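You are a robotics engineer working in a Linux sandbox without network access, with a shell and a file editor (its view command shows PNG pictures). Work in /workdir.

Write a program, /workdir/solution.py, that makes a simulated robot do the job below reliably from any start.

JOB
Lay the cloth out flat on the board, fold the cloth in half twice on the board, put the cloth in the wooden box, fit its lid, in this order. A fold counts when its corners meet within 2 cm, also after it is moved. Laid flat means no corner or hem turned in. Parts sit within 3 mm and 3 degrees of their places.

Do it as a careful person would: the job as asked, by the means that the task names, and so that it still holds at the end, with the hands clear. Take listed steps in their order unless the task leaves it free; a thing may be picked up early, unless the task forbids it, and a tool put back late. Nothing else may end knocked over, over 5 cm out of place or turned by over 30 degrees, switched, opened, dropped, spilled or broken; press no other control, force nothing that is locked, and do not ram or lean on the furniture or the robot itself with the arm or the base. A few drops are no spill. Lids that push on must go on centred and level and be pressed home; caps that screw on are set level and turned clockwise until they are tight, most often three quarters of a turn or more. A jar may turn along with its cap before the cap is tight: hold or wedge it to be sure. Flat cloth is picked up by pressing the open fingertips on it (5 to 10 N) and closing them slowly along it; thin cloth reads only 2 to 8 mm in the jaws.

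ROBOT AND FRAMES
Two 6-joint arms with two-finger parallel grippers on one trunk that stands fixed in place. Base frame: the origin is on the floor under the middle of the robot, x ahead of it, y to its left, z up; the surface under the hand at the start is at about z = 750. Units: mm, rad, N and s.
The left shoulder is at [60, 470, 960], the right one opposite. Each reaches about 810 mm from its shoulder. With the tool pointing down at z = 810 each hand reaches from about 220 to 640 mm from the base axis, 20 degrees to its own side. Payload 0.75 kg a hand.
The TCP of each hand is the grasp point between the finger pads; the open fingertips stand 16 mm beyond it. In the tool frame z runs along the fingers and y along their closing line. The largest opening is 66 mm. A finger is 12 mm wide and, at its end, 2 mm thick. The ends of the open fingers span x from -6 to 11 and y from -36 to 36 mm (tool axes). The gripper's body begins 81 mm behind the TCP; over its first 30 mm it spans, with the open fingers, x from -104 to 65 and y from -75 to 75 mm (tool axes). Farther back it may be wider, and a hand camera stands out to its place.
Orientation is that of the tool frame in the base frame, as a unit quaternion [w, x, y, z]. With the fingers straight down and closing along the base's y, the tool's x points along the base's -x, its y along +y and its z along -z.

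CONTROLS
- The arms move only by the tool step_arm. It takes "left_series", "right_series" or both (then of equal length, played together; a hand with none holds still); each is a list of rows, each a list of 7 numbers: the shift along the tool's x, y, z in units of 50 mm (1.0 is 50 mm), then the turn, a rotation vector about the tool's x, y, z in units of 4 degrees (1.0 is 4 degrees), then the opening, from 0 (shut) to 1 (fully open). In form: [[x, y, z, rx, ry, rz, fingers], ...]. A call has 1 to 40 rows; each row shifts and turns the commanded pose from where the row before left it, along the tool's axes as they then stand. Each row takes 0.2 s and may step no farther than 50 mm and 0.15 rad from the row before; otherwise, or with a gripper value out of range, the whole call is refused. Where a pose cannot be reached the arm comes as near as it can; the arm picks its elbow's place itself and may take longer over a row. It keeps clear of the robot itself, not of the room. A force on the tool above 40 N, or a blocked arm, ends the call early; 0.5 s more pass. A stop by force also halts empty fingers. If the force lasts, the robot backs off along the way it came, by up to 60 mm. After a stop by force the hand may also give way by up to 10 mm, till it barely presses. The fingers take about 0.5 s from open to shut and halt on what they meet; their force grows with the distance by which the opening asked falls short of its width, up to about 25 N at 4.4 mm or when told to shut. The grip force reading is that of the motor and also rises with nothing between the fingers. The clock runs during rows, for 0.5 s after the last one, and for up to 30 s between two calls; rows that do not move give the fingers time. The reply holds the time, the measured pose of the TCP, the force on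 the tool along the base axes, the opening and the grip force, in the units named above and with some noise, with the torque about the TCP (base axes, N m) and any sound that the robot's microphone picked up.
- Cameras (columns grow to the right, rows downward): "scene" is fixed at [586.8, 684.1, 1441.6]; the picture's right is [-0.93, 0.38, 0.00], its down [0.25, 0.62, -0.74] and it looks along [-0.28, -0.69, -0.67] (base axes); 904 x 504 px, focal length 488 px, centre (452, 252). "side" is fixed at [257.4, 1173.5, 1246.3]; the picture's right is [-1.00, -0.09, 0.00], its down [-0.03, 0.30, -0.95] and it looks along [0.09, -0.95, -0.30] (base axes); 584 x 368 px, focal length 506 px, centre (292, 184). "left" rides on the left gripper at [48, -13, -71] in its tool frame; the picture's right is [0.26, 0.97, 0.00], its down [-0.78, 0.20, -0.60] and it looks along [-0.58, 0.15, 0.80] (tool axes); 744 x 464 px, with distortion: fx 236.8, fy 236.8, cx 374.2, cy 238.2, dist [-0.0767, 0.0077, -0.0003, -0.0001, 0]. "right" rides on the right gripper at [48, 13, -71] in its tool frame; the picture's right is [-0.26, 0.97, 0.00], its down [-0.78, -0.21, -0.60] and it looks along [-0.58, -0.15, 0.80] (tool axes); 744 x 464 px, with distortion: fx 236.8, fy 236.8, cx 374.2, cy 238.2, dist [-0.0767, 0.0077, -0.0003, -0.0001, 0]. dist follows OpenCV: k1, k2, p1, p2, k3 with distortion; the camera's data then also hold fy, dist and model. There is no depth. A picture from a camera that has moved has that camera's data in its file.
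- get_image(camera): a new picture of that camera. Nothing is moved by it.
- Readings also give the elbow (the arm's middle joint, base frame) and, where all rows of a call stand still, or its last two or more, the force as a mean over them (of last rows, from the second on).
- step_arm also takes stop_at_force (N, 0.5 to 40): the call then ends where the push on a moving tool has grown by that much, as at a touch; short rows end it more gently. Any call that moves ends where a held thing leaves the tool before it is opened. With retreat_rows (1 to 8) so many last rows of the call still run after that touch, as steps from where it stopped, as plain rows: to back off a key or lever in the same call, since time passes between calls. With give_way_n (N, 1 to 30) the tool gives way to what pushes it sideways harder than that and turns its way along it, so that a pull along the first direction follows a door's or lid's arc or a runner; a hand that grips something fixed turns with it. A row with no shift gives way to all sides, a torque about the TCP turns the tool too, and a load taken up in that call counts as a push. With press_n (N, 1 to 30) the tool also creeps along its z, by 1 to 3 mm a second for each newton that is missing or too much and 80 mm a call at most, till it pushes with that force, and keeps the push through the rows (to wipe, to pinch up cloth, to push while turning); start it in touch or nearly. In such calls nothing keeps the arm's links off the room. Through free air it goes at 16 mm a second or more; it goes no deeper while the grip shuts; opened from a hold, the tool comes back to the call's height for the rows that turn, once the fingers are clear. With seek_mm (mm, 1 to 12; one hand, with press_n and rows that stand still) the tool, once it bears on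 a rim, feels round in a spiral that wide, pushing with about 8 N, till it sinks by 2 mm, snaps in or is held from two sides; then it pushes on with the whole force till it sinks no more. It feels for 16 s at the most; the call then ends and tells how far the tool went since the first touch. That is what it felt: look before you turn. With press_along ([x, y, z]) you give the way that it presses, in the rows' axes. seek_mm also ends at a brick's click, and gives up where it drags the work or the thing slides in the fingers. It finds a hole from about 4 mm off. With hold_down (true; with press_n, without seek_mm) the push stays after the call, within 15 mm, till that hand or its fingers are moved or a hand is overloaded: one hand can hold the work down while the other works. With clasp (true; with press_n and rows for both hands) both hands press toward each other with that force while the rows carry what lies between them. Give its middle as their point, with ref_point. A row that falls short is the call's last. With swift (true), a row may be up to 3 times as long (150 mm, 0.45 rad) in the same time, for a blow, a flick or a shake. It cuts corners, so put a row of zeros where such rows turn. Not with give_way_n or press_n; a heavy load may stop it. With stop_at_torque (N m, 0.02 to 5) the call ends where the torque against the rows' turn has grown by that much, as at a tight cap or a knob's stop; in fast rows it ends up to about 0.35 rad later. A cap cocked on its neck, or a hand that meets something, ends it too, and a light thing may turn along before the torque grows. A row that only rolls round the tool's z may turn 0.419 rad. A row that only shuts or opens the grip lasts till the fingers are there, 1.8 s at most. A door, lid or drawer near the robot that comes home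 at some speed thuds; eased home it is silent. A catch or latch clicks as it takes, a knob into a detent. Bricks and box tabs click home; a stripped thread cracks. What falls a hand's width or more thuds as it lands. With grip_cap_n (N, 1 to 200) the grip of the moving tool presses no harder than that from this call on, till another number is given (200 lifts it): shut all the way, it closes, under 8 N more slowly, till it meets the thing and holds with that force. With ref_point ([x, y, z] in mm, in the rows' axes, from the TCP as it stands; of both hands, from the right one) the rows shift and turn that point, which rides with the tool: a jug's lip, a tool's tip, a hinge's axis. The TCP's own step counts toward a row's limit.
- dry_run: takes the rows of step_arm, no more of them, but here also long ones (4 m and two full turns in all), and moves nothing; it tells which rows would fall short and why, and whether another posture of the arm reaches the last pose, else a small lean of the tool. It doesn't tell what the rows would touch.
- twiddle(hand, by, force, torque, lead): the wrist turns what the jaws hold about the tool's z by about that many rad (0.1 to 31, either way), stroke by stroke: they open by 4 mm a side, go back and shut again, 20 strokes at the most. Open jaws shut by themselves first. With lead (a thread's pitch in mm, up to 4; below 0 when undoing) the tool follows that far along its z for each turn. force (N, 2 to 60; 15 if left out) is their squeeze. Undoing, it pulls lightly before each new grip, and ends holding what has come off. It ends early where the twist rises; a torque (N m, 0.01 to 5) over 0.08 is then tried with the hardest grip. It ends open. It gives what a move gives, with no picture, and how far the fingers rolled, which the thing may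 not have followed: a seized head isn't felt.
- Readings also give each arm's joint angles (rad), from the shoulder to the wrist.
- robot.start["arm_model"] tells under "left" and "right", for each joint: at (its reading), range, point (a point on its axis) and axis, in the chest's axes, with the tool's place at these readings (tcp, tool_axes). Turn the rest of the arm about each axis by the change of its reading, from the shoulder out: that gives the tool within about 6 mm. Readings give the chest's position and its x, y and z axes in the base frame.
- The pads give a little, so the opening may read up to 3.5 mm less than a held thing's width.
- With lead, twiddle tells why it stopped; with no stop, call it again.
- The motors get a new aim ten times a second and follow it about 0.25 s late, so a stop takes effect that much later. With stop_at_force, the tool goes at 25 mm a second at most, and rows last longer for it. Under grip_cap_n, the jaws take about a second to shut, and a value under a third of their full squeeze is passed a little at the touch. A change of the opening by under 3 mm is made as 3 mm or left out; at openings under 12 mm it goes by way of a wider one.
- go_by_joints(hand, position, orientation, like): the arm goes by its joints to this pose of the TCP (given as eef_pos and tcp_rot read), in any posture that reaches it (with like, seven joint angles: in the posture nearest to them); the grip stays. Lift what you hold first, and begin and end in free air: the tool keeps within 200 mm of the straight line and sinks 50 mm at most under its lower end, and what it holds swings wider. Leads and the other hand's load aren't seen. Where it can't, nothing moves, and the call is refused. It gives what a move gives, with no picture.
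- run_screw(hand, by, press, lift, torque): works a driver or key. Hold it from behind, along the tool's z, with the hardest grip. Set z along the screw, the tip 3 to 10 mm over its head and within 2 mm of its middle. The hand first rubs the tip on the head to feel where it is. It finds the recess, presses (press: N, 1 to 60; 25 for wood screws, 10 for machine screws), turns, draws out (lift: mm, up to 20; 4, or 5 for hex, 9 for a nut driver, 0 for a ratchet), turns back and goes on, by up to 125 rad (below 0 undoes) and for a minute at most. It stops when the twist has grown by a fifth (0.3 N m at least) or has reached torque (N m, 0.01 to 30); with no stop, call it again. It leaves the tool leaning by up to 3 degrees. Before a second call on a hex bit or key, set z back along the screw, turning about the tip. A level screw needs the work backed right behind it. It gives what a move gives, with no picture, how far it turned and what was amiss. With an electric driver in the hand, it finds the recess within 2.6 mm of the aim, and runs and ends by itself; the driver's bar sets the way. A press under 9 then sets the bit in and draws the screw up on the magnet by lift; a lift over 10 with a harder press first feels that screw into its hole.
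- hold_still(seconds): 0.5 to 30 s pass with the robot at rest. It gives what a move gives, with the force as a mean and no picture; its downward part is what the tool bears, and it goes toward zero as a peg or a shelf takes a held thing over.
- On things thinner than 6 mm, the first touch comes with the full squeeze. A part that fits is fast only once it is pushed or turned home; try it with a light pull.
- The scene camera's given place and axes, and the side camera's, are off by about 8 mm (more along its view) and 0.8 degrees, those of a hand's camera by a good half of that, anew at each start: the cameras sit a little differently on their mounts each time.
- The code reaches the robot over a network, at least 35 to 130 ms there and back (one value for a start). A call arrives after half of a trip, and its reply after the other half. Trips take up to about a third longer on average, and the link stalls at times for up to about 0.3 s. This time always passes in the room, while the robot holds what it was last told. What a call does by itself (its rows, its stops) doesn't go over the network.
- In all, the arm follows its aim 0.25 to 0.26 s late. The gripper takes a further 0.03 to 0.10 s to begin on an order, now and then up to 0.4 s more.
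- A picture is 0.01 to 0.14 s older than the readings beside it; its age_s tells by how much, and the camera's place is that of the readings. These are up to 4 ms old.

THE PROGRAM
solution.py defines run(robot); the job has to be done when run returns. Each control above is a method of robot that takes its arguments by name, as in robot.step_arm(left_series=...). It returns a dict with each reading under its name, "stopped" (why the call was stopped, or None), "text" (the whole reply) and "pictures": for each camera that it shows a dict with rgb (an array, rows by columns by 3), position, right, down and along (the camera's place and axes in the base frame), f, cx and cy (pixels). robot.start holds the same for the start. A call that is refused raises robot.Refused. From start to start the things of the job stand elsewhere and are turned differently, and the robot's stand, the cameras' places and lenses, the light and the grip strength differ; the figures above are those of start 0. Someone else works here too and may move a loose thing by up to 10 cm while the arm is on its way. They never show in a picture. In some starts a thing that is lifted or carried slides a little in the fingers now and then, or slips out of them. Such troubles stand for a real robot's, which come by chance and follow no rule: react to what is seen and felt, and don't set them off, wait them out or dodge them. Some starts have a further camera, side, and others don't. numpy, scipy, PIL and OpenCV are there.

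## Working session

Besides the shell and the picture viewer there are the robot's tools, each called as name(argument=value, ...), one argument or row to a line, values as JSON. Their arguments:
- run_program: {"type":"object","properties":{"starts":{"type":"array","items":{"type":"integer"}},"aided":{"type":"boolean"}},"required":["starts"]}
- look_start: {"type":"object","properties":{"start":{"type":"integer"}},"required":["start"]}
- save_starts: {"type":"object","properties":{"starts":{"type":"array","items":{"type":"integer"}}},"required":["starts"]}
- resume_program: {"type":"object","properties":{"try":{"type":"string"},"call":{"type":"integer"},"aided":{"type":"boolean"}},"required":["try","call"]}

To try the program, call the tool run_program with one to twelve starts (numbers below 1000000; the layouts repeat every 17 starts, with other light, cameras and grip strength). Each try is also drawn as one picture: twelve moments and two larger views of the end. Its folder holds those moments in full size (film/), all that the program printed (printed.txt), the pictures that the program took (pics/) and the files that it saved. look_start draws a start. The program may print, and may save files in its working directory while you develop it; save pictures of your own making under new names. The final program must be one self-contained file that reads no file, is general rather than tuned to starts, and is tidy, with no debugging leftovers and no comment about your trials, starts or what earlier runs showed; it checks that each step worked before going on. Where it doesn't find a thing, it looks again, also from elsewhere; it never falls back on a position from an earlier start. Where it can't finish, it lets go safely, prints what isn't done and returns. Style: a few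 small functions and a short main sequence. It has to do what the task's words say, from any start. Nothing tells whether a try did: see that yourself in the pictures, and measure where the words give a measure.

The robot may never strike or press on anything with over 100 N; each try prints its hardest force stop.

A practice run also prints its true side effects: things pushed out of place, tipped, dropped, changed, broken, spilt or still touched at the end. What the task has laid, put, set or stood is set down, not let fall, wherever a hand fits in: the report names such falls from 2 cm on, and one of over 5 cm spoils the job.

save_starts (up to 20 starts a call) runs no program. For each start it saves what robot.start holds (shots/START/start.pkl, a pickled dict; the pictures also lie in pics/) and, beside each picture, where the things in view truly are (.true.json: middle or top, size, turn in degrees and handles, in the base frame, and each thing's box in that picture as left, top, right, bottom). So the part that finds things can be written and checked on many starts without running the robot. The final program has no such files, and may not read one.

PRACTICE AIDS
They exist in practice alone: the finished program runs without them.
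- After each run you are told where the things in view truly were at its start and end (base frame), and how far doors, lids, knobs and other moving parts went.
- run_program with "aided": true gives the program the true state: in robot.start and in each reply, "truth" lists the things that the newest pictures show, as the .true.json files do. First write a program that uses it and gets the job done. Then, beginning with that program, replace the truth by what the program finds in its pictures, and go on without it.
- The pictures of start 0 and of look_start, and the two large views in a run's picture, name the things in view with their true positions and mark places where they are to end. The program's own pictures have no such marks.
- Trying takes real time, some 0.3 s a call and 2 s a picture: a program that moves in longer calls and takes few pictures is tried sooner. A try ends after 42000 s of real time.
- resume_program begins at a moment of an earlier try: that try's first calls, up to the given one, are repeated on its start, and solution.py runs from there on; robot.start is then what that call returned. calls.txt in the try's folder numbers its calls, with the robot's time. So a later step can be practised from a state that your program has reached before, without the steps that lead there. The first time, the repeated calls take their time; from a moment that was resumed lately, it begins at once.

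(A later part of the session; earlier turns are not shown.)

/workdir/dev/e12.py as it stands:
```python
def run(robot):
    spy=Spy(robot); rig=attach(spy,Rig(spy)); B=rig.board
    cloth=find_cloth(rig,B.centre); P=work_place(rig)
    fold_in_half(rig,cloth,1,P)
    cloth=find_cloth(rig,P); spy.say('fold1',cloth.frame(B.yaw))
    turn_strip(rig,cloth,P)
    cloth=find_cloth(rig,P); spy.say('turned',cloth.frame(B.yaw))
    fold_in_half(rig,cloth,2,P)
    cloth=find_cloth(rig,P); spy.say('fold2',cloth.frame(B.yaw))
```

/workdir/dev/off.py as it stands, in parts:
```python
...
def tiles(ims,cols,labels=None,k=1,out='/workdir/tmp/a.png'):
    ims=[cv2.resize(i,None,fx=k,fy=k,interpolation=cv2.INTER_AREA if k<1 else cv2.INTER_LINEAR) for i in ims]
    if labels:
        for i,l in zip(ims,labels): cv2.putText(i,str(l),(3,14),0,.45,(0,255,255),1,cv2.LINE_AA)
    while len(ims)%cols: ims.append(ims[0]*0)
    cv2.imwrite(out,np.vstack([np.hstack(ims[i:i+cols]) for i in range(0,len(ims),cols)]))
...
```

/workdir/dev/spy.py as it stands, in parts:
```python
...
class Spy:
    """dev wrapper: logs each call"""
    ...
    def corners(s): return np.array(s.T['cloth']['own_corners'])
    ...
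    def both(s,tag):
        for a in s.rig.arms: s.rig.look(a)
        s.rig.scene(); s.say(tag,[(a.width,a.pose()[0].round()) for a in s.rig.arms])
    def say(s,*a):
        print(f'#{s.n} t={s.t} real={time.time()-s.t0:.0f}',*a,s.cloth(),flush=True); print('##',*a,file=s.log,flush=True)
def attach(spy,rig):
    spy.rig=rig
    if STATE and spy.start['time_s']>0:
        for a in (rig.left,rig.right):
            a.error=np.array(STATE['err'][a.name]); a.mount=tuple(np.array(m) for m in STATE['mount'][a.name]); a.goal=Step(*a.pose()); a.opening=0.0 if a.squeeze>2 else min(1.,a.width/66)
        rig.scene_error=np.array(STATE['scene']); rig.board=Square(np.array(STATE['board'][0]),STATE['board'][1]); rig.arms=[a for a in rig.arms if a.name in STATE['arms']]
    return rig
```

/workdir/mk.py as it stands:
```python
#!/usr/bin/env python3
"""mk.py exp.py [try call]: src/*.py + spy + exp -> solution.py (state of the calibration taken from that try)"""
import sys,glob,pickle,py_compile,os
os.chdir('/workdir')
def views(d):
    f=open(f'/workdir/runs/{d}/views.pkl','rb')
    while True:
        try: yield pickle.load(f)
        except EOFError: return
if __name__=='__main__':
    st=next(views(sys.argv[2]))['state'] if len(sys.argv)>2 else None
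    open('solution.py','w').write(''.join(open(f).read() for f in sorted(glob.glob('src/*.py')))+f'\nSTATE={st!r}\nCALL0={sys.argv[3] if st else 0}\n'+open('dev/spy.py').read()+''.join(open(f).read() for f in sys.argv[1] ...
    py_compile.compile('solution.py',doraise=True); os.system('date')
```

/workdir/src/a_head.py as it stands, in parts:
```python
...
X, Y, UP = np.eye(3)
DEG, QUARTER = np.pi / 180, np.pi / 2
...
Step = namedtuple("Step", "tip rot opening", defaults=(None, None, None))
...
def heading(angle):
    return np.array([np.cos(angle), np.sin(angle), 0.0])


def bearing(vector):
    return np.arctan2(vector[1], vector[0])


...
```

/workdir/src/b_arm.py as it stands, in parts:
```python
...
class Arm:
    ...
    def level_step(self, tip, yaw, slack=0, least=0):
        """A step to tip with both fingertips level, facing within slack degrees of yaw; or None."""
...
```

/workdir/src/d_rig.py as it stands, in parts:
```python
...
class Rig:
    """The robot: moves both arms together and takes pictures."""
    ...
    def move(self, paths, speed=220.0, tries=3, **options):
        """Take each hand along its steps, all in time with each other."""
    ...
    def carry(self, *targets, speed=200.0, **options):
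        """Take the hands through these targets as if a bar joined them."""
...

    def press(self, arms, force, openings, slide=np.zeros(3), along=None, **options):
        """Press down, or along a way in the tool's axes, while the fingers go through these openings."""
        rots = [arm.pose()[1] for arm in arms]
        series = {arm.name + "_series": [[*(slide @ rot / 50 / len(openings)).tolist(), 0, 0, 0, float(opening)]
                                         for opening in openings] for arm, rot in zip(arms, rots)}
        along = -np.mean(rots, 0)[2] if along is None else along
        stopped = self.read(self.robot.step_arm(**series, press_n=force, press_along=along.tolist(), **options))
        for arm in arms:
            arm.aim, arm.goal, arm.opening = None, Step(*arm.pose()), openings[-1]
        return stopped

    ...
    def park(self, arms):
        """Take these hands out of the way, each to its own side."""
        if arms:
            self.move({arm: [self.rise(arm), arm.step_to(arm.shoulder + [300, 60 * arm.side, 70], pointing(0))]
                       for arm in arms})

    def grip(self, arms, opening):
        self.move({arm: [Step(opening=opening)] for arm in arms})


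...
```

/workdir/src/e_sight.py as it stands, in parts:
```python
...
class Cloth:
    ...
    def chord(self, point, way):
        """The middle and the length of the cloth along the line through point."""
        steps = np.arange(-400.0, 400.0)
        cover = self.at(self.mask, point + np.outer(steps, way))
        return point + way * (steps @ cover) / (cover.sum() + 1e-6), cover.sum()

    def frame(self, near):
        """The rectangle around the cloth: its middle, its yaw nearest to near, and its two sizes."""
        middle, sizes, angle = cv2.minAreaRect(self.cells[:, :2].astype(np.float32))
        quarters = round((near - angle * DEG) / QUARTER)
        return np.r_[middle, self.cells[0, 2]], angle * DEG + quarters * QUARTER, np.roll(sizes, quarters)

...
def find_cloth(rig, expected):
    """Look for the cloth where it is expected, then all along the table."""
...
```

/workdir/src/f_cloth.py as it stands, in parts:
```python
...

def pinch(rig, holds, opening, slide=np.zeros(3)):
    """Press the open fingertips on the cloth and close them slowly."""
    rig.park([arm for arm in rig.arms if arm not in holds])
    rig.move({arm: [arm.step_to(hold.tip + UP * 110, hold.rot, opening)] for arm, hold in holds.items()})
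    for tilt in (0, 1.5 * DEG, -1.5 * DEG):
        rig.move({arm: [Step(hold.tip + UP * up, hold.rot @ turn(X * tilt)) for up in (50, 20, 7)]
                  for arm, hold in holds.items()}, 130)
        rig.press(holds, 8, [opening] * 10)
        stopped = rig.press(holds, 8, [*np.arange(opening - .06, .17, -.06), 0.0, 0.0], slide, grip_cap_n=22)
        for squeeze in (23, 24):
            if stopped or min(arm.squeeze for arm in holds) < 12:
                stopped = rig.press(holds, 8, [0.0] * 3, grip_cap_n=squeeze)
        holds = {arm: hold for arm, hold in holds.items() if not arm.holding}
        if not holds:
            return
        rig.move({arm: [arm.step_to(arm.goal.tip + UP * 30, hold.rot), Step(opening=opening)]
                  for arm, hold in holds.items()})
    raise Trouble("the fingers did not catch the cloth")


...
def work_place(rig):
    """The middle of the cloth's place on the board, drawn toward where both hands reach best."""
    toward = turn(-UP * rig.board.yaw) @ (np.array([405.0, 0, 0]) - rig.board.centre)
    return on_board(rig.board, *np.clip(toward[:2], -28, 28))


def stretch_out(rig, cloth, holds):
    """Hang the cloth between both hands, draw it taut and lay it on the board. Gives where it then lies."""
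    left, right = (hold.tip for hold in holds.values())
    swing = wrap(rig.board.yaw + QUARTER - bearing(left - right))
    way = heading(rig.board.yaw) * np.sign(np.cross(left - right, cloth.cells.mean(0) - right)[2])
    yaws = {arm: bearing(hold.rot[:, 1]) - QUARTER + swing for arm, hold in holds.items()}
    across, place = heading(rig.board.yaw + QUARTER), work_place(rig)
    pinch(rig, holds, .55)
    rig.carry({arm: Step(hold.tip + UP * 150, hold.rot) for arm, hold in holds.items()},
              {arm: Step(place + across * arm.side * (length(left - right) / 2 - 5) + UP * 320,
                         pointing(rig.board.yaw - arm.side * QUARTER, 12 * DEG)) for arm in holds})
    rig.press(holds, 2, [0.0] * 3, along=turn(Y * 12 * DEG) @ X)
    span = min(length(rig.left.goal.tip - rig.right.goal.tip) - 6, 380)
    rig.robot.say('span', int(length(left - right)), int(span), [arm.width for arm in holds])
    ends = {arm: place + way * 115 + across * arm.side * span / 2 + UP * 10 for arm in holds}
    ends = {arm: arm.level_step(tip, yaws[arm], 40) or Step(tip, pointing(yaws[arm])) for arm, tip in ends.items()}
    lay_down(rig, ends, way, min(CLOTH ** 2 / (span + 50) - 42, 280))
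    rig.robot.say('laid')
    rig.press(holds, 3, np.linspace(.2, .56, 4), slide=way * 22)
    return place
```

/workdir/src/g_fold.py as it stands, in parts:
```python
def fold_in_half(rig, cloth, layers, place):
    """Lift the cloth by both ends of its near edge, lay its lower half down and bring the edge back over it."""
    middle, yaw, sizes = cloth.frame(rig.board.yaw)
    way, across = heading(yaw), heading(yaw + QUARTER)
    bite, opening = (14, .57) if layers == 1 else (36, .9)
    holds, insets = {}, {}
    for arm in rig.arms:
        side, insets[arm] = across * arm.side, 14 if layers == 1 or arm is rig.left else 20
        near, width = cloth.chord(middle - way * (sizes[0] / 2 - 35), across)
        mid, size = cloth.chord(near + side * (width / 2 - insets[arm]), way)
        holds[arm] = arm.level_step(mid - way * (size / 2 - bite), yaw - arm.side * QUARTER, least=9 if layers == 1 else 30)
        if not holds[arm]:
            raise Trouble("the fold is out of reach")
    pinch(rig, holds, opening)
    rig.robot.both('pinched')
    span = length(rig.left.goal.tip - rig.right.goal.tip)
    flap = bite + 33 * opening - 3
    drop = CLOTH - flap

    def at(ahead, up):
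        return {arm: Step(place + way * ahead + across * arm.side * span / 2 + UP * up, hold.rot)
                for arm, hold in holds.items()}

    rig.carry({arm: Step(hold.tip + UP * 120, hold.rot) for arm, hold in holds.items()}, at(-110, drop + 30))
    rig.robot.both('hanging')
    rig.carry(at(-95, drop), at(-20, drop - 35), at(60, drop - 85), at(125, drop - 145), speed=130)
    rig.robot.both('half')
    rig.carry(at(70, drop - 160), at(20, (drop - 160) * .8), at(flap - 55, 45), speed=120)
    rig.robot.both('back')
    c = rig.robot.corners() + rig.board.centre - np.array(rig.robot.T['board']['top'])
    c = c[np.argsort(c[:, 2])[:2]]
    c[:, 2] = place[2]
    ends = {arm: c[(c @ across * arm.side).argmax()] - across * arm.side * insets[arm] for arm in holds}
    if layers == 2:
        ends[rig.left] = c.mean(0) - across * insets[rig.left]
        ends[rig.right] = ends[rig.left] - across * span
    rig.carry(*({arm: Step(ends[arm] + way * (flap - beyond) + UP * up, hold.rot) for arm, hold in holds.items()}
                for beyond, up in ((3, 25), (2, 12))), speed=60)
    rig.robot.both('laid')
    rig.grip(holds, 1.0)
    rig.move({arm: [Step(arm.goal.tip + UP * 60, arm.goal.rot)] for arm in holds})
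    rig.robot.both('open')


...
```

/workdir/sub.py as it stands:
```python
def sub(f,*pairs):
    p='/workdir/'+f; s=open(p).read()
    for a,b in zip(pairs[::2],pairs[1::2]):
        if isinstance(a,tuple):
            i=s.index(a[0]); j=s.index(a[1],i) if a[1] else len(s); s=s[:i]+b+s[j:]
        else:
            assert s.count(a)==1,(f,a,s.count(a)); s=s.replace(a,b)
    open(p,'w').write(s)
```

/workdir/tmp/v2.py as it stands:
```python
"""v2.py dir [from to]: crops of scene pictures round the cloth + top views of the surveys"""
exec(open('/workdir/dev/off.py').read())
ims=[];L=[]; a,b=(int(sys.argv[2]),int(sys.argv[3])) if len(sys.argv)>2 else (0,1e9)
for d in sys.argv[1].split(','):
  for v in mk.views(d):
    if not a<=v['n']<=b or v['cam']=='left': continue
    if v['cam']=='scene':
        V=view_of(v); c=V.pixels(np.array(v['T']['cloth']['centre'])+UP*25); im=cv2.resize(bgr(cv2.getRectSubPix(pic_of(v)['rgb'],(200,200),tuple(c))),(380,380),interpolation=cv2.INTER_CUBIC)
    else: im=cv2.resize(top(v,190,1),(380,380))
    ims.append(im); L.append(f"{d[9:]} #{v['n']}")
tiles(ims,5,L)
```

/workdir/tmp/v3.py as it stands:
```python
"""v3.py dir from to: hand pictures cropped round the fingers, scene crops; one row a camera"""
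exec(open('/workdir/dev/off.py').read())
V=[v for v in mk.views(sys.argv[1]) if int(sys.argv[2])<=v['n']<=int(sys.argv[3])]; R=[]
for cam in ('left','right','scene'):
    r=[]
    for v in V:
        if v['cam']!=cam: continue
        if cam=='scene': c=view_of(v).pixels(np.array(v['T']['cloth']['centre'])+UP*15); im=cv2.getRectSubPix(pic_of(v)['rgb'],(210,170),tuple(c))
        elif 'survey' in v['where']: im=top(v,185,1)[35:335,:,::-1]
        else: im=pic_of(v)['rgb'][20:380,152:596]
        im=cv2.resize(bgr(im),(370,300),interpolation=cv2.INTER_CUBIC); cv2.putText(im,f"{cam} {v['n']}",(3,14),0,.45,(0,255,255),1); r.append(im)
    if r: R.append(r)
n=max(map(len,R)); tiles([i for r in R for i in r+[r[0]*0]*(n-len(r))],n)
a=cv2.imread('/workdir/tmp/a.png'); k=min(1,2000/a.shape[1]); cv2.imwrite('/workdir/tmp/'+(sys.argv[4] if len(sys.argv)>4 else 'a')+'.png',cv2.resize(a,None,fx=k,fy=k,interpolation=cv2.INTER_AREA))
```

View /workdir/tmp/a.png

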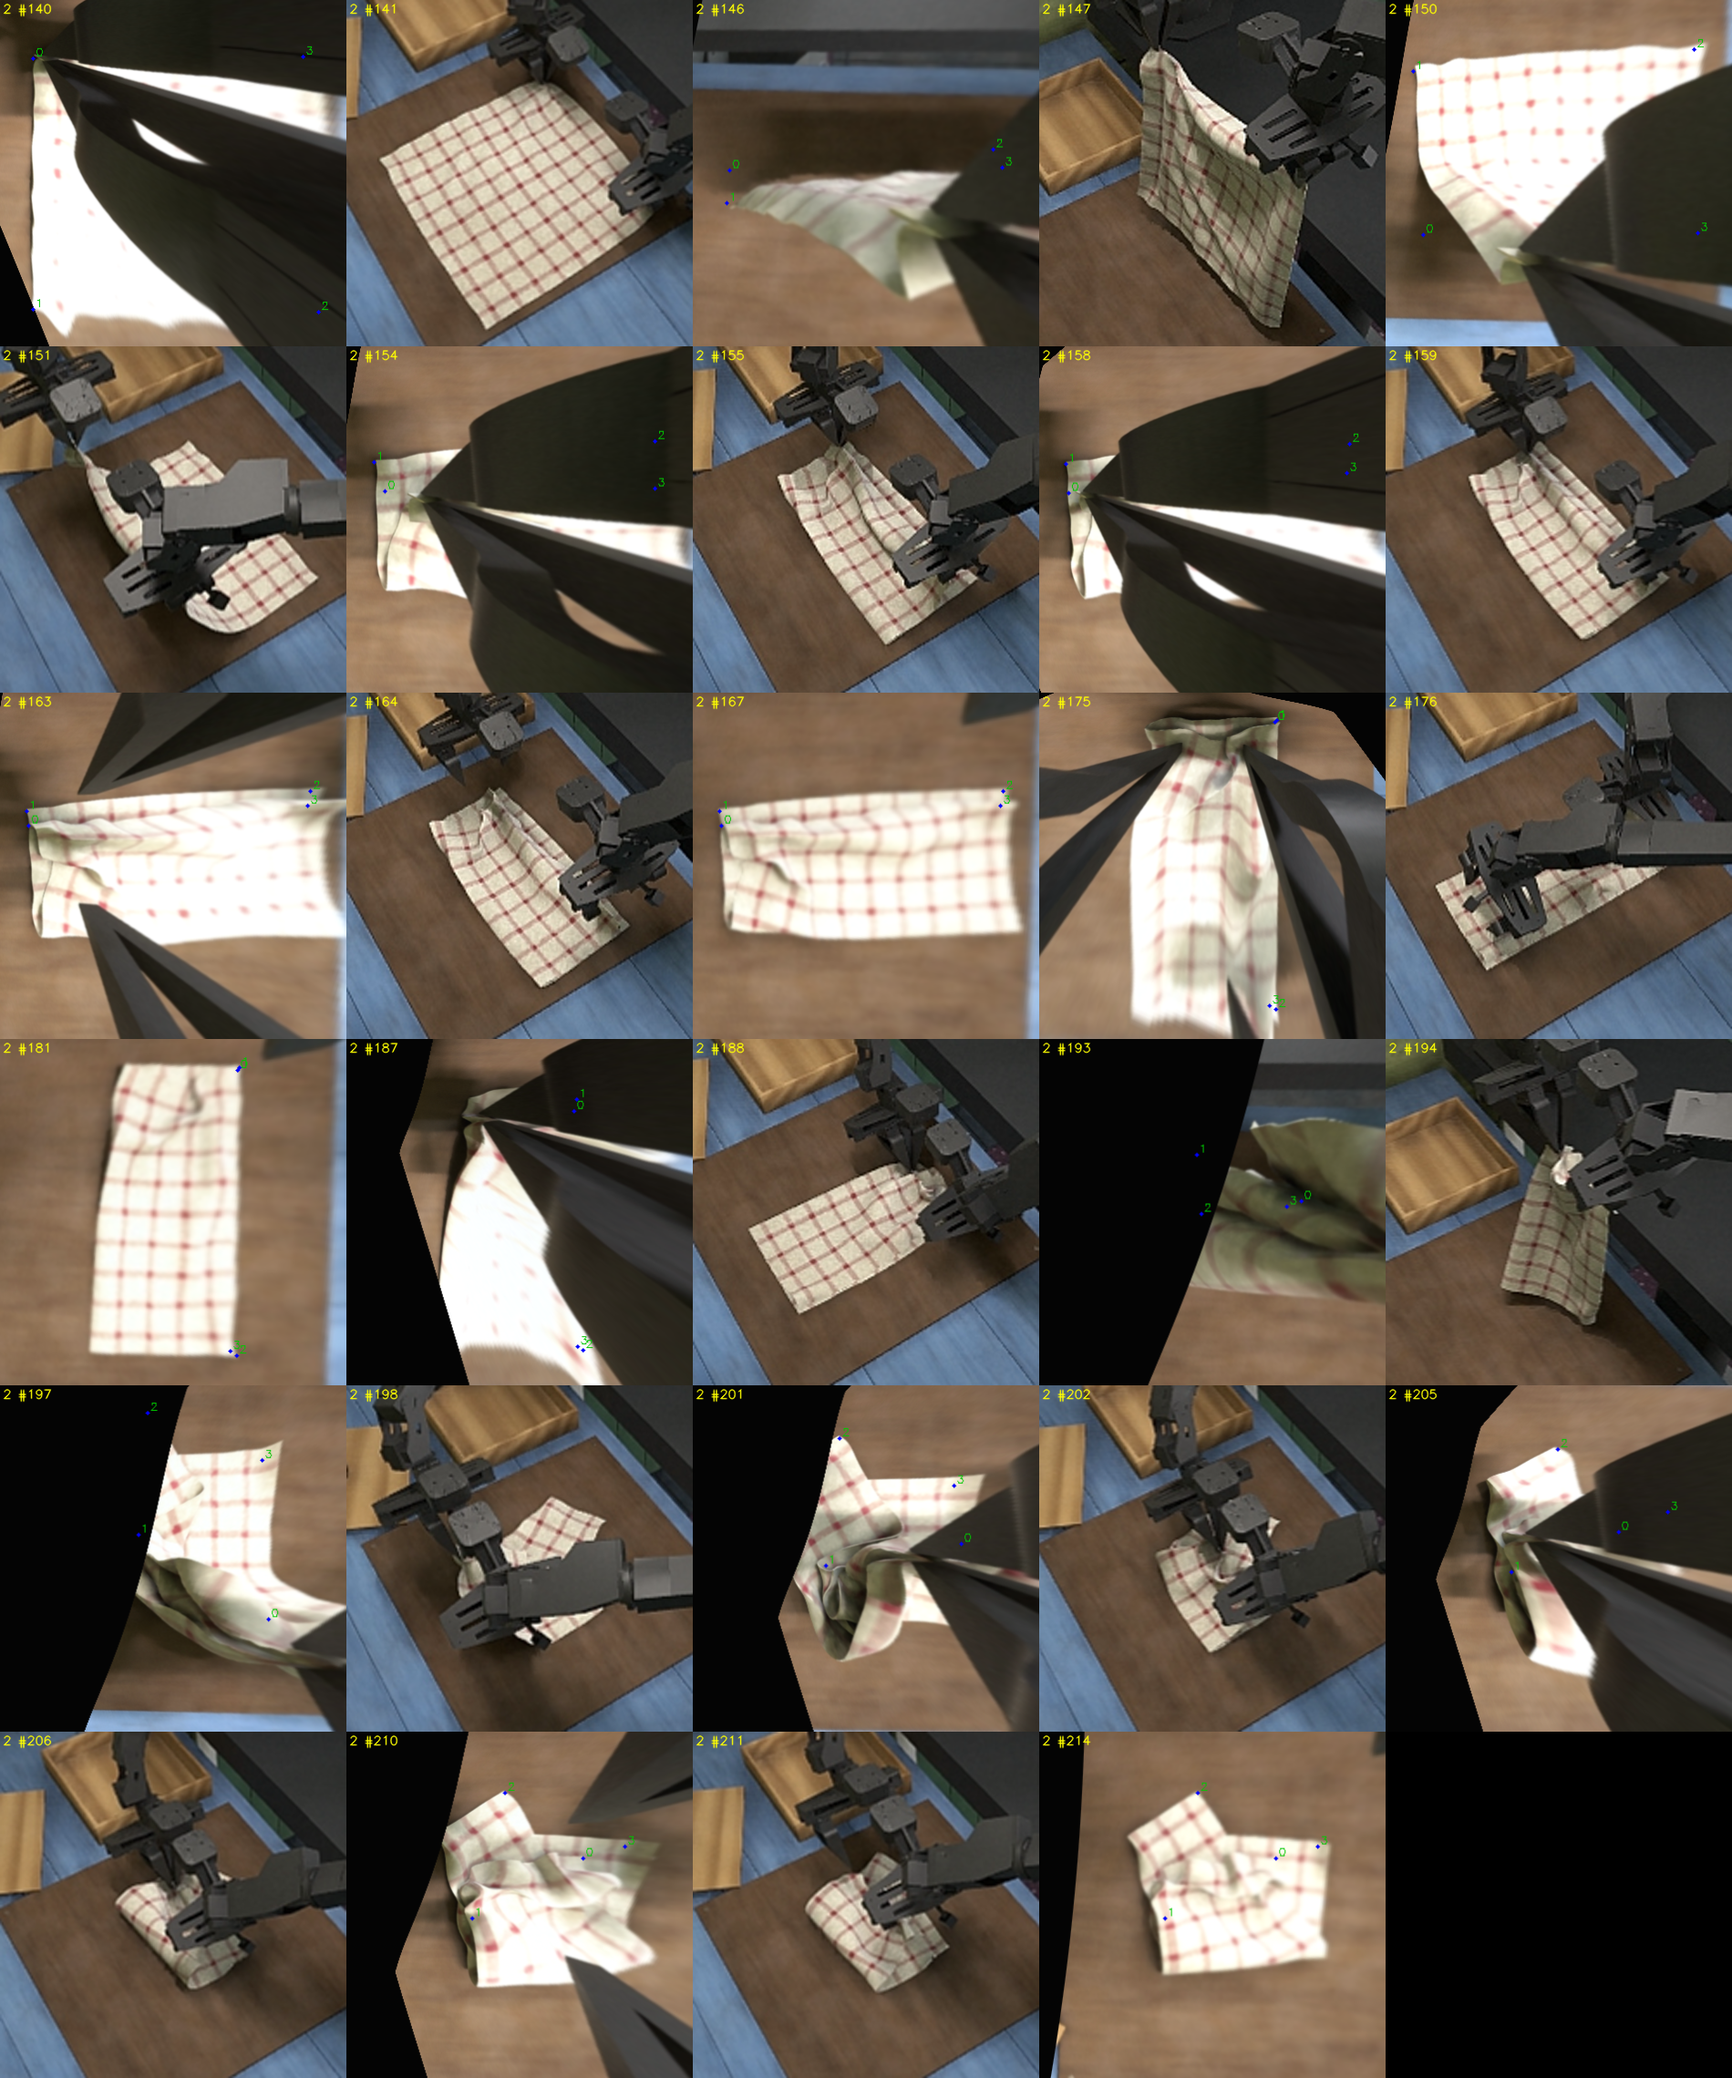

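View /workdir/tmp/b.png

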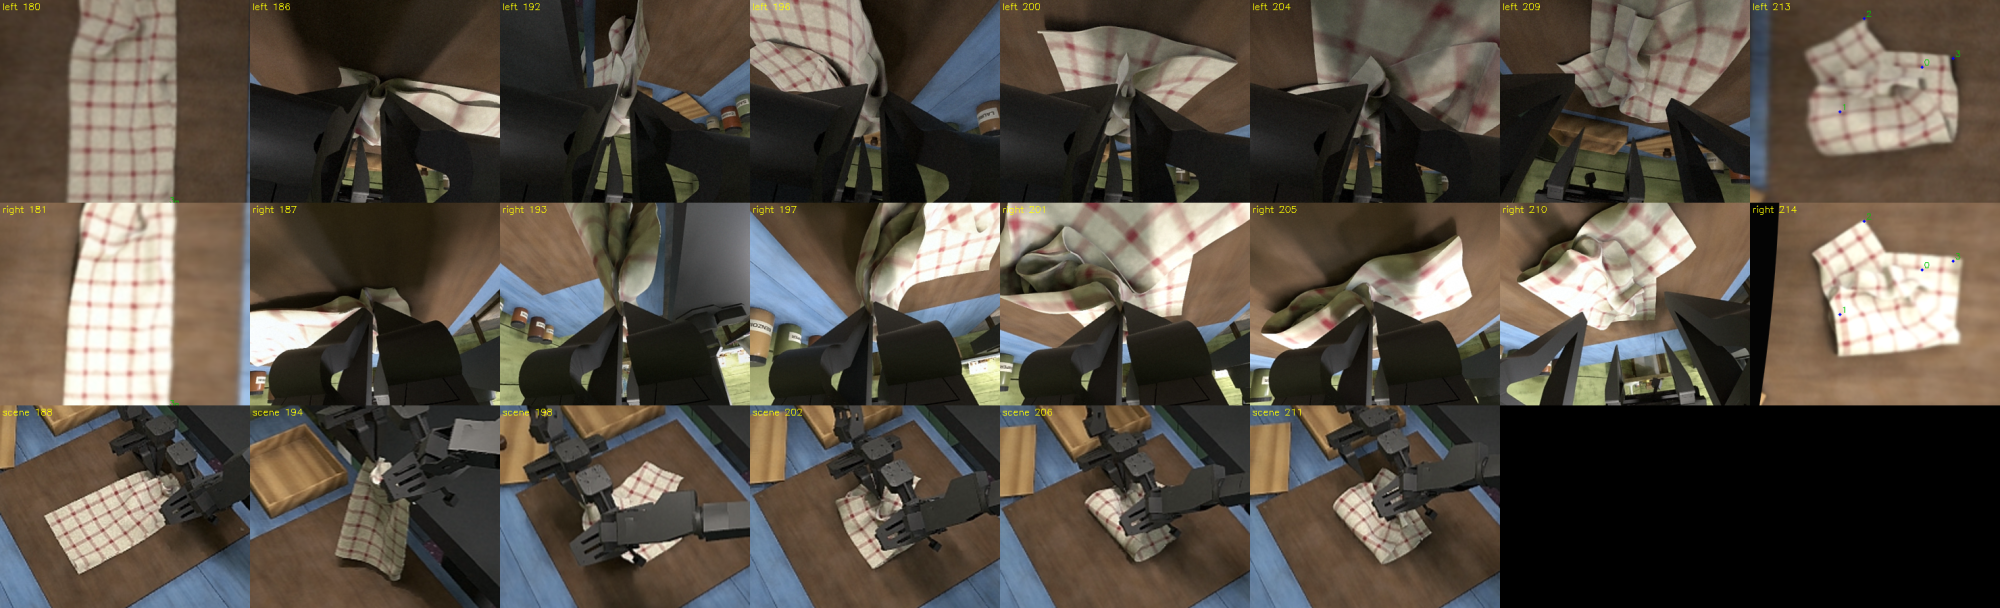

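```bash
cd /workdir
python3 - <<'EOF'
from sub import sub
sub('src/g_fold.py','(14, .57) if layers == 1 else (36, .9)','(14, .66) if layers == 1 else (16, .72)',
'pinch(rig, holds, opening)','pinch(rig, holds, opening, 4 + 4 * layers)',
'flap = bite + 33 * opening - 3','flap = 31',
('    rig.carry({arm: Step(hold.tip + UP * 120','    rig.robot.both(\'back\')'),'''    rig.carry({arm: Step(hold.tip + UP * 120, hold.rot) for arm, hold in holds.items()}, at(-160, drop + 40))
    rig.robot.both('hanging')
    rig.carry(at(-145, drop), at(-60, 250), at(20, 200), at(90, 140), at(150, 75), speed=130)
    rig.robot.both('half')
    rig.carry(at(110, 85), at(60, 92), at(10, 78), speed=120)
''','((3, 25), (2, 12))','((-15, 42), (4, 22), (7, 12))')
sub('src/f_cloth.py','opening, slide=np.zeros(3)):','opening, force=8):','rig.press(holds, 8, [opening] * 10)','rig.press(holds, force, [opening] * 8)','rig.press(holds, 8, [*np.arange(opening - .06, .17, -.06), 0.0, 0.0], slide, ','rig.press(holds, force, [*np.arange(opening - .06, .17, -.06), 0.0, 0.0], ')
sub('tmp/v2.py','tiles(ims,5,L)','tiles(ims,7,L,.74)',"    else: im=","    elif 'survey' not in v['where']: continue\n    else: im=")
EOF
./mk.py dev/e12.py 016_start2 127
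```

```text
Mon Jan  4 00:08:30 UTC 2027
```

resume_program(
  try="016_start2",
  call=127,
  aided=true,
)

```text
start 2: the program ran to its end; ended at 339 s after 87 calls; force stops 0; side effects: none; picture: runs/033_start2/film.png
truly, at the start (base frame, mm): cloth middle [427.0, 351.0, 755.0], its own corners [[405.0, 417.0, 734.0], [342.0, 364.0, 741.0], [535.0, 308.0, 734.0], [442.0, 409.0, 734.0]], 22% lying open; board top [421.0, -32.0, 739.0], turned -91.0 degrees; cloth box top [324.0, -381.0, 739.0], turned -91.0 degrees; wooden lid middle [600.0, -383.0, 755.0], turned -117.0 degrees; wooden box middle [324.0, -381.0, 755.0], turned -91.0 degrees
truly, at the end (base frame, mm): cloth middle [387.0, -7.0, 746.0], its own corners [[329.0, 71.0, 751.0], [331.0, 62.0, 744.0], [300.0, 53.0, 740.0], [330.0, 76.0, 753.0]], 26% lying open; board top [421.0, -32.0, 739.0], turned -91.0 degrees; cloth box top [324.0, -381.0, 739.0], turned -91.0 degrees; wooden lid middle [600.0, -383.0, 755.0], turned -117.0 degrees; wooden box middle [324.0, -381.0, 755.0], turned -91.0 degrees
 -134.,  812.]))] [[559, -155, 815], [312, -154, 740], [317, 160, 746], [553, 147, 824]] open=0.78 top=839.0
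#155 t=271.4 real=88 back [(2.3, array([413., 130., 816.])), (2.3, array([ 417., -136.,  815.]))] [[418, -156, 816], [312, -154, 740], [317, 160, 746], [414, 143, 826]] open=0.56 top=841.0
#159 t=275.1 real=99 laid [(2.3, array([339., 145., 750.])), (2.3, array([ 336., -138.,  751.]))] [[338, -157, 751], [312, -155, 740], [320, 163, 742], [339, 158, 758]] open=0.47 top=773.0
#164 t=277.7 real=104 open [(66.1, array([342., 147., 810.])), (65.7, array([ 339., -139.,  808.]))] [[319, -154, 745], [312, -154, 740], [318, 162, 746], [313, 156, 747]] open=0.47 top=761.0
#167 t=280.6 real=106 fold1 (array([384.9,   4.6, 739. ]), 0.0, array([152., 316.])) [[319, -154, 745], [312, -154, 740], [318, 162, 746], [313, 156, 747]] open=0.47 top=761.0
#176 t=294.3 real=140 slid [(65.7, array([536., -12., 748.])), (65.7, array([295.,  -1., 741.]))] [[266, 74, 744], [264, 76, 740], [582, 61, 745], [578, 65, 747]] open=0.47 top=760.0
#181 t=301.1 real=150 turned (array([423.9,  -0.3, 739. ]), -0.04995837204685083, array([324.6, 147.6])) [[266, 74, 744], [265, 76, 740], [582, 61, 746], [578, 64, 747]] open=0.47 top=760.0
#188 t=313.6 real=184 pinched [(6.1, array([294.,  57., 741.])), (9.9, array([291., -32., 744.]))] [[291, 73, 748], [293, 63, 740], [573, 64, 746], [569, 66, 747]] open=0.42 top=774.0
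#194 t=319.5 real=204 hanging [(3.4, array([ 249.,   48., 1060.])), (9.9, array([ 245.,  -42., 1058.]))] [[248, 69, 1064], [250, 59, 1061], [268, 63, 776], [264, 75, 797]] open=0.07 top=1087.0
#198 t=326.0 real=224 half [(3.4, array([557.,  34., 813.])), (9.9, array([553., -57., 814.]))] [[557, 53, 817], [558, 43, 814], [300, 53, 740], [331, 76, 753]] open=0.4 top=841.0
#202 t=328.8 real=232 back [(3.4, array([417.,  37., 815.])), (9.9, array([411., -51., 814.]))] [[417, 56, 818], [418, 46, 815], [301, 53, 740], [330, 76, 753]] open=0.29 top=842.0
#206 t=332.4 real=243 laid [(3.4, array([340.,  49., 750.])), (9.9, array([334., -38., 749.]))] [[341, 67, 753], [342, 57, 750], [301, 53, 740], [330, 76, 753]] open=0.26 top=778.0
#211 t=335.3 real=250 open [(66.1, array([338.,  49., 810.])), (66.1, array([334., -39., 813.]))] [[329, 71, 751], [331, 62, 744], [300, 53, 740], [330, 76, 753]] open=0.26 top=767.0
#214 t=338.6 real=252 fold2 (array([384.9,  -6.4, 739. ]), 0.0, array([164., 158.])) [[329, 71, 751], [331, 62, 744], [300, 53, 740], [330, 76, 753]] open=0.26 top=767.0
```

```bash
cd /workdir && head -3 runs/033_start2/printed.txt; python3 tmp/v3.py 033_start2 180 215 b; python3 tmp/v2.py 033_start2 139 214;  ./lg 033_start2 182 186 c | grep -v pic
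```

```text
#141 t=257.1 real=43 pinched [(2.3, array([278., 132., 738.])), (2.7, array([ 279., -135.,  740.]))] [[282, -154, 740], [560, -131, 740], [527, 180, 740], [278, 144, 747]] open=0.9 top=762.0
#147 t=262.4 real=60 hanging [(2.3, array([ 244.,  127., 1063.])), (2.3, array([ 249., -141., 1061.]))] [[249, -159, 1063], [280, -148, 781], [254, 159, 790], [243, 143, 1072]] open=0.13 top=1087.0
#151 t=268.7 real=79 half [(2.3, array([552., 134., 813.])), (2.3, array([ 557., -134.,  812.]))] [[559, -155, 815], [312, -154, 740], [317, 160, 746], [553, 147, 824]] open=0.78 top=839.0
182 fold_in_half/pinch t=304.4 
 l [278.3 68.1 848.3] e=[-1.6 2.9 -0.7] F=[0.4, 0.1, 2.7] w=49.0 g=0.0
 r [275.9 -41.5 848.1] e=[-0. -0.1 -0.9] F=[1.5, 2.4, 3.0] w=46.7 g=0.0
 NEAR 29
183 fold_in_half/pinch t=306.4 
 l [282.6 66. 746.9] e=[2.7 0.8 0.9] F=[-3.2, 2.7, 3.5] w=49.0 g=0.0
 r [276.9 -40.6 746.7] e=[1. 0.9 0.7] F=[-3.0, -4.3, 4.4] w=46.7 g=0.0
 NEAR 26
 cloth [[273, 85, 740], [265, 76, 740], [582, 61, 746], [578, 64, 747]] open=0.47 top=760.0
184 fold_in_half/pinch/press t=308.6 
 l [286.3 59.7 740.1] e=[6.4 -5.5 -5.9] F=[-3.9, 6.2, 13.4] w=49.0 g=0.2
 r [281.4 -33.9 742.9] e=[5.5 7.6 -3.1] F=[-3.3, -5.2, 14.0] w=46.4 g=0.1
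 NEAR 19
 cloth [[276, 76, 743], [269, 70, 740], [582, 61, 746], [578, 64, 747]] open=0.46 top=762.0
185 fold_in_half/pinch/press t=313.6 
 l [293.5 56.9 740.8] e=[7.2 -2.8 0.7] F=[-0.3, 1.5, 12.3] w=6.1 g=21.5
 r [291.2 -31.6 743.7] e=[9.8 2.3 0.7] F=[1.6, -2.6, 14.7] w=9.9 g=21.7
 NEAR 18
 cloth [[291, 73, 748], [293, 63, 740], [573, 64, 746], [569, 66, 747]] open=0.42 top=774.0
```

View /workdir/tmp/b.png

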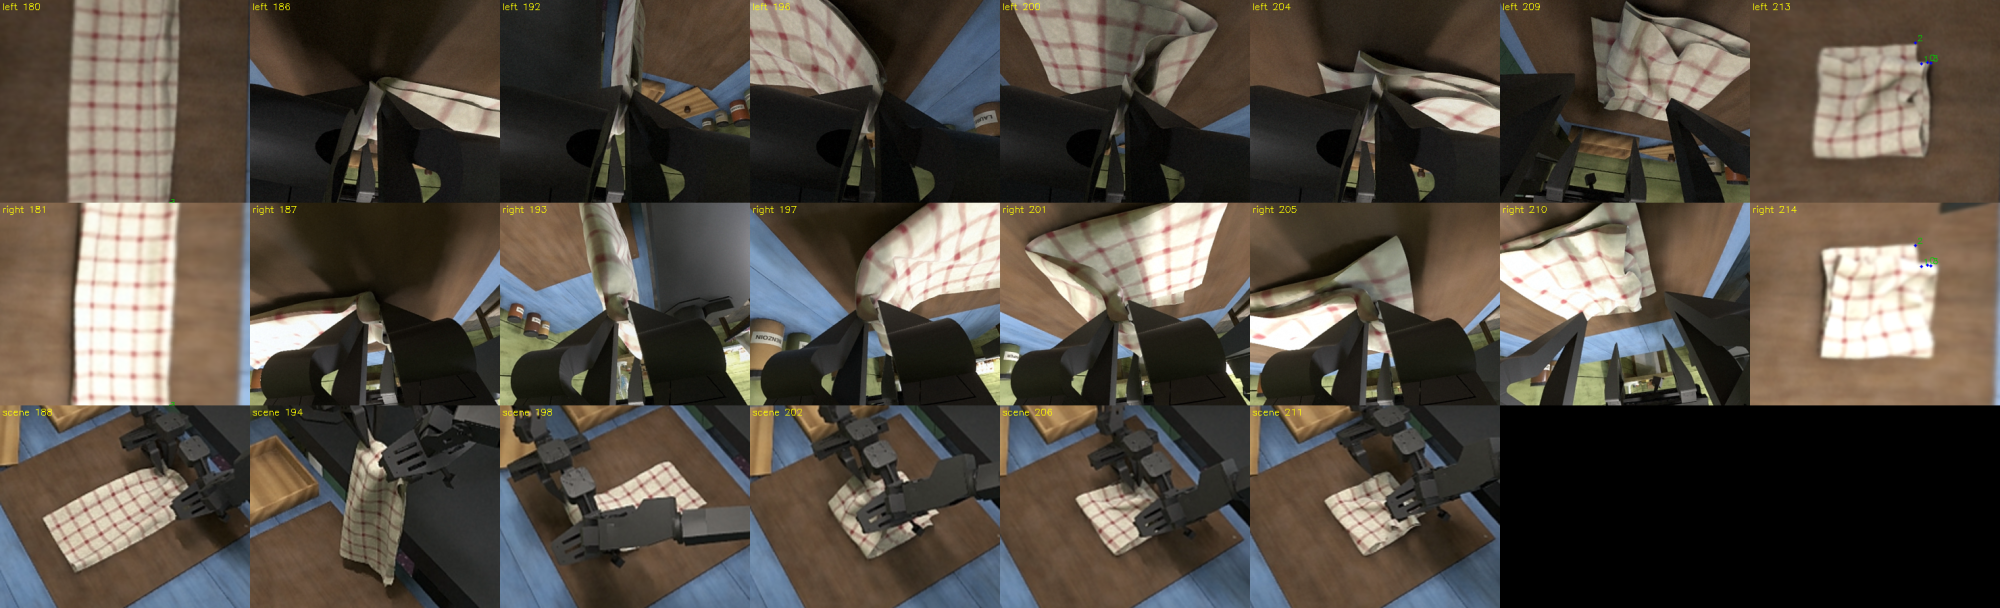

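```bash
cd /workdir
python3 - <<'EOF'
from sub import sub
sub('src/d_rig.py','openings, slide=np.zeros(3), along=None','openings, back=0.0, along=None',
('        series = {arm.name + "_series": [[*(slide','        along = -np'),'''        shifts = [heading(bearing(arm.shoulder - arm.goal.tip)) @ rot * back / 50 / len(openings)
                  for arm, rot in zip(arms, rots)]
        series = {arm.name + "_series": [[*shift.tolist(), 0, 0, 0, float(opening)] for opening in openings]
                  for arm, shift in zip(arms, shifts)}
''')
sub('src/f_cloth.py','[opening] * 8)','[opening] * 8, back=.45 * force)',', slide=way * 22','')
EOF
cat > dev/e16.py <<'EOF'
def carry_fold(rig, cloth):
    middle, yaw, sizes = cloth.frame(rig.board.yaw)
    way, across = heading(yaw), heading(yaw + QUARTER)
    holds, targets = {}, {}
    for arm in rig.arms:
        side, inset = across * arm.side, 14 if arm is rig.left else 20
        near, width = cloth.chord(middle - way * (sizes[0] / 2 - 35), across)
        mid, size = cloth.chord(near + side * (width / 2 - inset), way)
        holds[arm] = arm.level_step(mid - way * (size / 2 - BITE), yaw - arm.side * QUARTER, least=30)
    pinch(rig, holds, .72, 12)
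    rig.robot.both('pinched')
    c = rig.robot.corners() + rig.board.centre - np.array(rig.robot.T['board']['top']); c=c[np.argsort(c[:,0])[2:]].mean(0); c[2]=middle[2]
    D=c-across*14-holds[rig.left].tip
    def over(share, up, short=28):
        return {arm: Step(h.tip + (D - way * short)*share + UP * up, h.rot) for arm, h in holds.items()}
    rig.carry(over(.1, 45), over(.27, 100), over(.5, 110), over(.76, 80), over(1, 34), speed=120)
    rig.robot.both('laid')
    rig.grip(holds, 1.)
    rig.carry(over(1, 70))
    rig.robot.both('open')
    rig.grip(holds, .1)
    rig.carry(over(1, 70,50),over(1, 12, 50), over(1, 10, 3), speed=60)
    rig.press(holds, 6, [.1] * 8)
    rig.carry(over(1, 70, 3))
    rig.robot.both('pat')
BITE=16
def run(robot):
    spy=Spy(robot); rig=attach(spy,Rig(spy)); B=rig.board; P=work_place(rig)
    cloth=find_cloth(rig,P)
    carry_fold(rig,cloth)
    cloth=find_cloth(rig,P); spy.say('fold2',cloth.frame(B.yaw))
EOF
./mk.py dev/e16.py 033_start2 181
```

```text
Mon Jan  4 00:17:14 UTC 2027
```

resume_program(
  try="033_start2",
  call=181,
  aided=true,
)

```text
start 2: the program ran to its end; ended at 344 s after 36 calls; force stops 0; side effects: none; picture: runs/034_start2/film.png
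truly, at the start (base frame, mm): cloth middle [427.0, 351.0, 755.0], its own corners [[405.0, 417.0, 734.0], [342.0, 364.0, 741.0], [535.0, 308.0, 734.0], [442.0, 409.0, 734.0]], 22% lying open; board top [421.0, -32.0, 739.0], turned -91.0 degrees; cloth box top [324.0, -381.0, 739.0], turned -91.0 degrees; wooden lid middle [600.0, -383.0, 755.0], turned -117.0 degrees; wooden box middle [324.0, -381.0, 755.0], turned -91.0 degrees
truly, at the end (base frame, mm): cloth middle [504.0, -6.0, 745.0], its own corners [[604.0, 52.0, 747.0], [585.0, 61.0, 752.0], [570.0, 57.0, 741.0], [556.0, 76.0, 740.0]], 28% lying open; board top [421.0, -32.0, 739.0], turned -91.0 degrees; cloth box top [324.0, -381.0, 739.0], turned -91.0 degrees; wooden lid middle [600.0, -383.0, 755.0], turned -117.0 degrees; wooden box middle [324.0, -381.0, 755.0], turned -91.0 degrees
#194 t=318.3 real=39 pinched [(4.2, array([291.,  60., 741.])), (11.0, array([284., -34., 744.]))] [[290, 82, 769], [291, 68, 740], [571, 62, 745], [567, 64, 747]] open=0.44 top=776.0
#200 t=325.9 real=66 laid [(3.0, array([536.,  46., 774.])), (3.4, array([530., -53., 775.]))] [[537, 59, 804], [538, 56, 775], [567, 58, 745], [554, 71, 746]] open=0.24 top=806.0
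#205 t=328.4 real=73 open [(65.7, array([542.,  52., 813.])), (66.1, array([533., -56., 812.]))] [[596, 54, 750], [572, 59, 764], [567, 58, 742], [554, 75, 743]] open=0.28 top=777.0
#214 t=340.2 real=98 pat [(6.1, array([567.,  53., 810.])), (6.1, array([557., -57., 811.]))] [[604, 52, 747], [585, 61, 752], [570, 57, 741], [556, 76, 740]] open=0.28 top=760.0
#217 t=343.5 real=101 fold2 (array([514.3,  -2.1, 739. ]), -0.06656824144956608, array([179.7, 162.4])) [[604, 52, 747], [585, 61, 752], [570, 57, 741], [556, 76, 740]] open=0.28 top=760.0
```

```bash
cd /workdir && python3 tmp/v3.py 034_start2 190 235 b;  ./lg 034_start2 189 193 c | grep -v pic
```

```text
189 carry_fold/pinch t=309.5 
 l [281.2 65.2 747.3] e=[1.3 -0.7 1.3] F=[-2.8, 4.0, 3.6] w=49.0 g=0.1
 r [274.9 -37.9 747.9] e=[3. 1.5 1.9] F=[-2.1, -3.6, 4.5] w=46.7 g=0.1
 NEAR 24
 cloth [[273, 85, 740], [265, 76, 740], [582, 61, 746], [578, 64, 747]] open=0.47 top=760.0
190 carry_fold/pinch/press t=311.7 
 l [284.5 59.6 740.5] e=[4.6 -6.3 -5.5] F=[-0.6, 0.1, 11.0] w=49.0 g=0.2
 r [277.8 -33.2 743.1] e=[5.9 6.2 -2.9] F=[0.8, -0.3, 9.6] w=46.4 g=0.1
 NEAR 21
 cloth [[276, 78, 742], [270, 72, 740], [582, 61, 746], [578, 64, 747]] open=0.46 top=764.0
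191 carry_fold/pinch/press t=318.3 
 l [291. 59.8 741. ] e=[6.5 0.2 0.5] F=[0.3, 0.3, 14.3] w=4.2 g=25.5
 r [284.5 -34.1 743.7] e=[6.7 -0.9 0.6] F=[1.0, -1.2, 12.6] w=11.0 g=17.4
 NEAR 23
 cloth [[290, 82, 768], [291, 68, 740], [571, 62, 745], [567, 64, 747]] open=0.44 top=776.0
```

View /workdir/tmp/b.png

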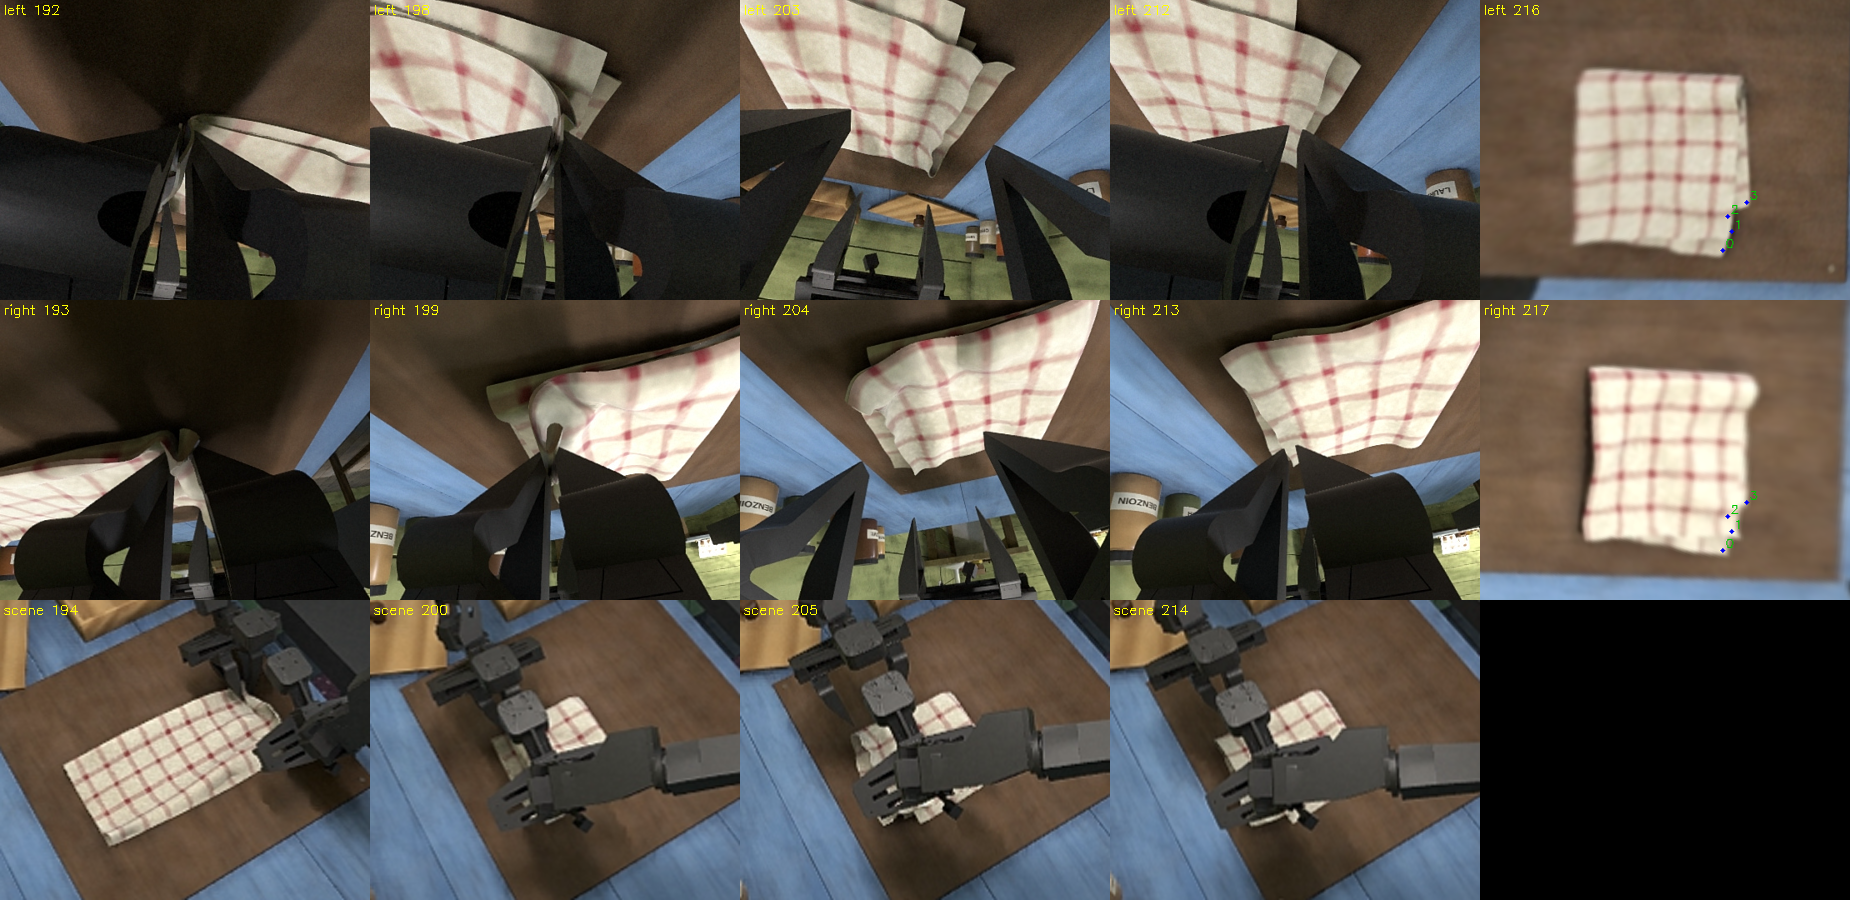

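```bash
cd /workdir
python3 - <<'EOF'
from sub import sub
sub('dev/e16.py',"    rig.carry(over(.1, 45), over(.27, 100), over(.5, 110), over(.76, 80), over(1, 34), speed=120)\n    rig.robot.both('laid')\n",
"    for w in ((.12,35),(.3,75),(.53,90),(.78,70),(1,28)): rig.carry(over(*w), speed=120); rig.robot.both(w)\n",'short=28','short=44','over(1, 70,50),over(1, 12, 50)','over(1, 70,60),over(1, 12, 60)',
"    carry_fold(rig,cloth)\n","""    m,yaw,sz=cloth.frame(B.yaw); a=rig.right; rig.park([rig.left])
    for d in (-115,-83,-17,17,83,115):
        c,w=cloth.chord(m+heading(yaw)*d,heading(yaw+QUARTER)); h=a.level_step(c-heading(yaw+QUARTER)*(w/2-6),yaw+QUARTER)
        rig.move({a:[Step(h.tip+UP*45,h.rot,1.),Step(h.tip+UP*15,h.rot),Step(h.tip-UP*9,h.rot),Step(),Step(h.tip+UP*45,h.rot)]},150); spy.say(d)
    cloth=find_cloth(rig,P); spy.say('creased',cloth.frame(B.yaw))
    carry_fold(rig,cloth)
""")
EOF
./mk.py dev/e16.py 033_start2 181
```

```text
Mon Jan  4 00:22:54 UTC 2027
```

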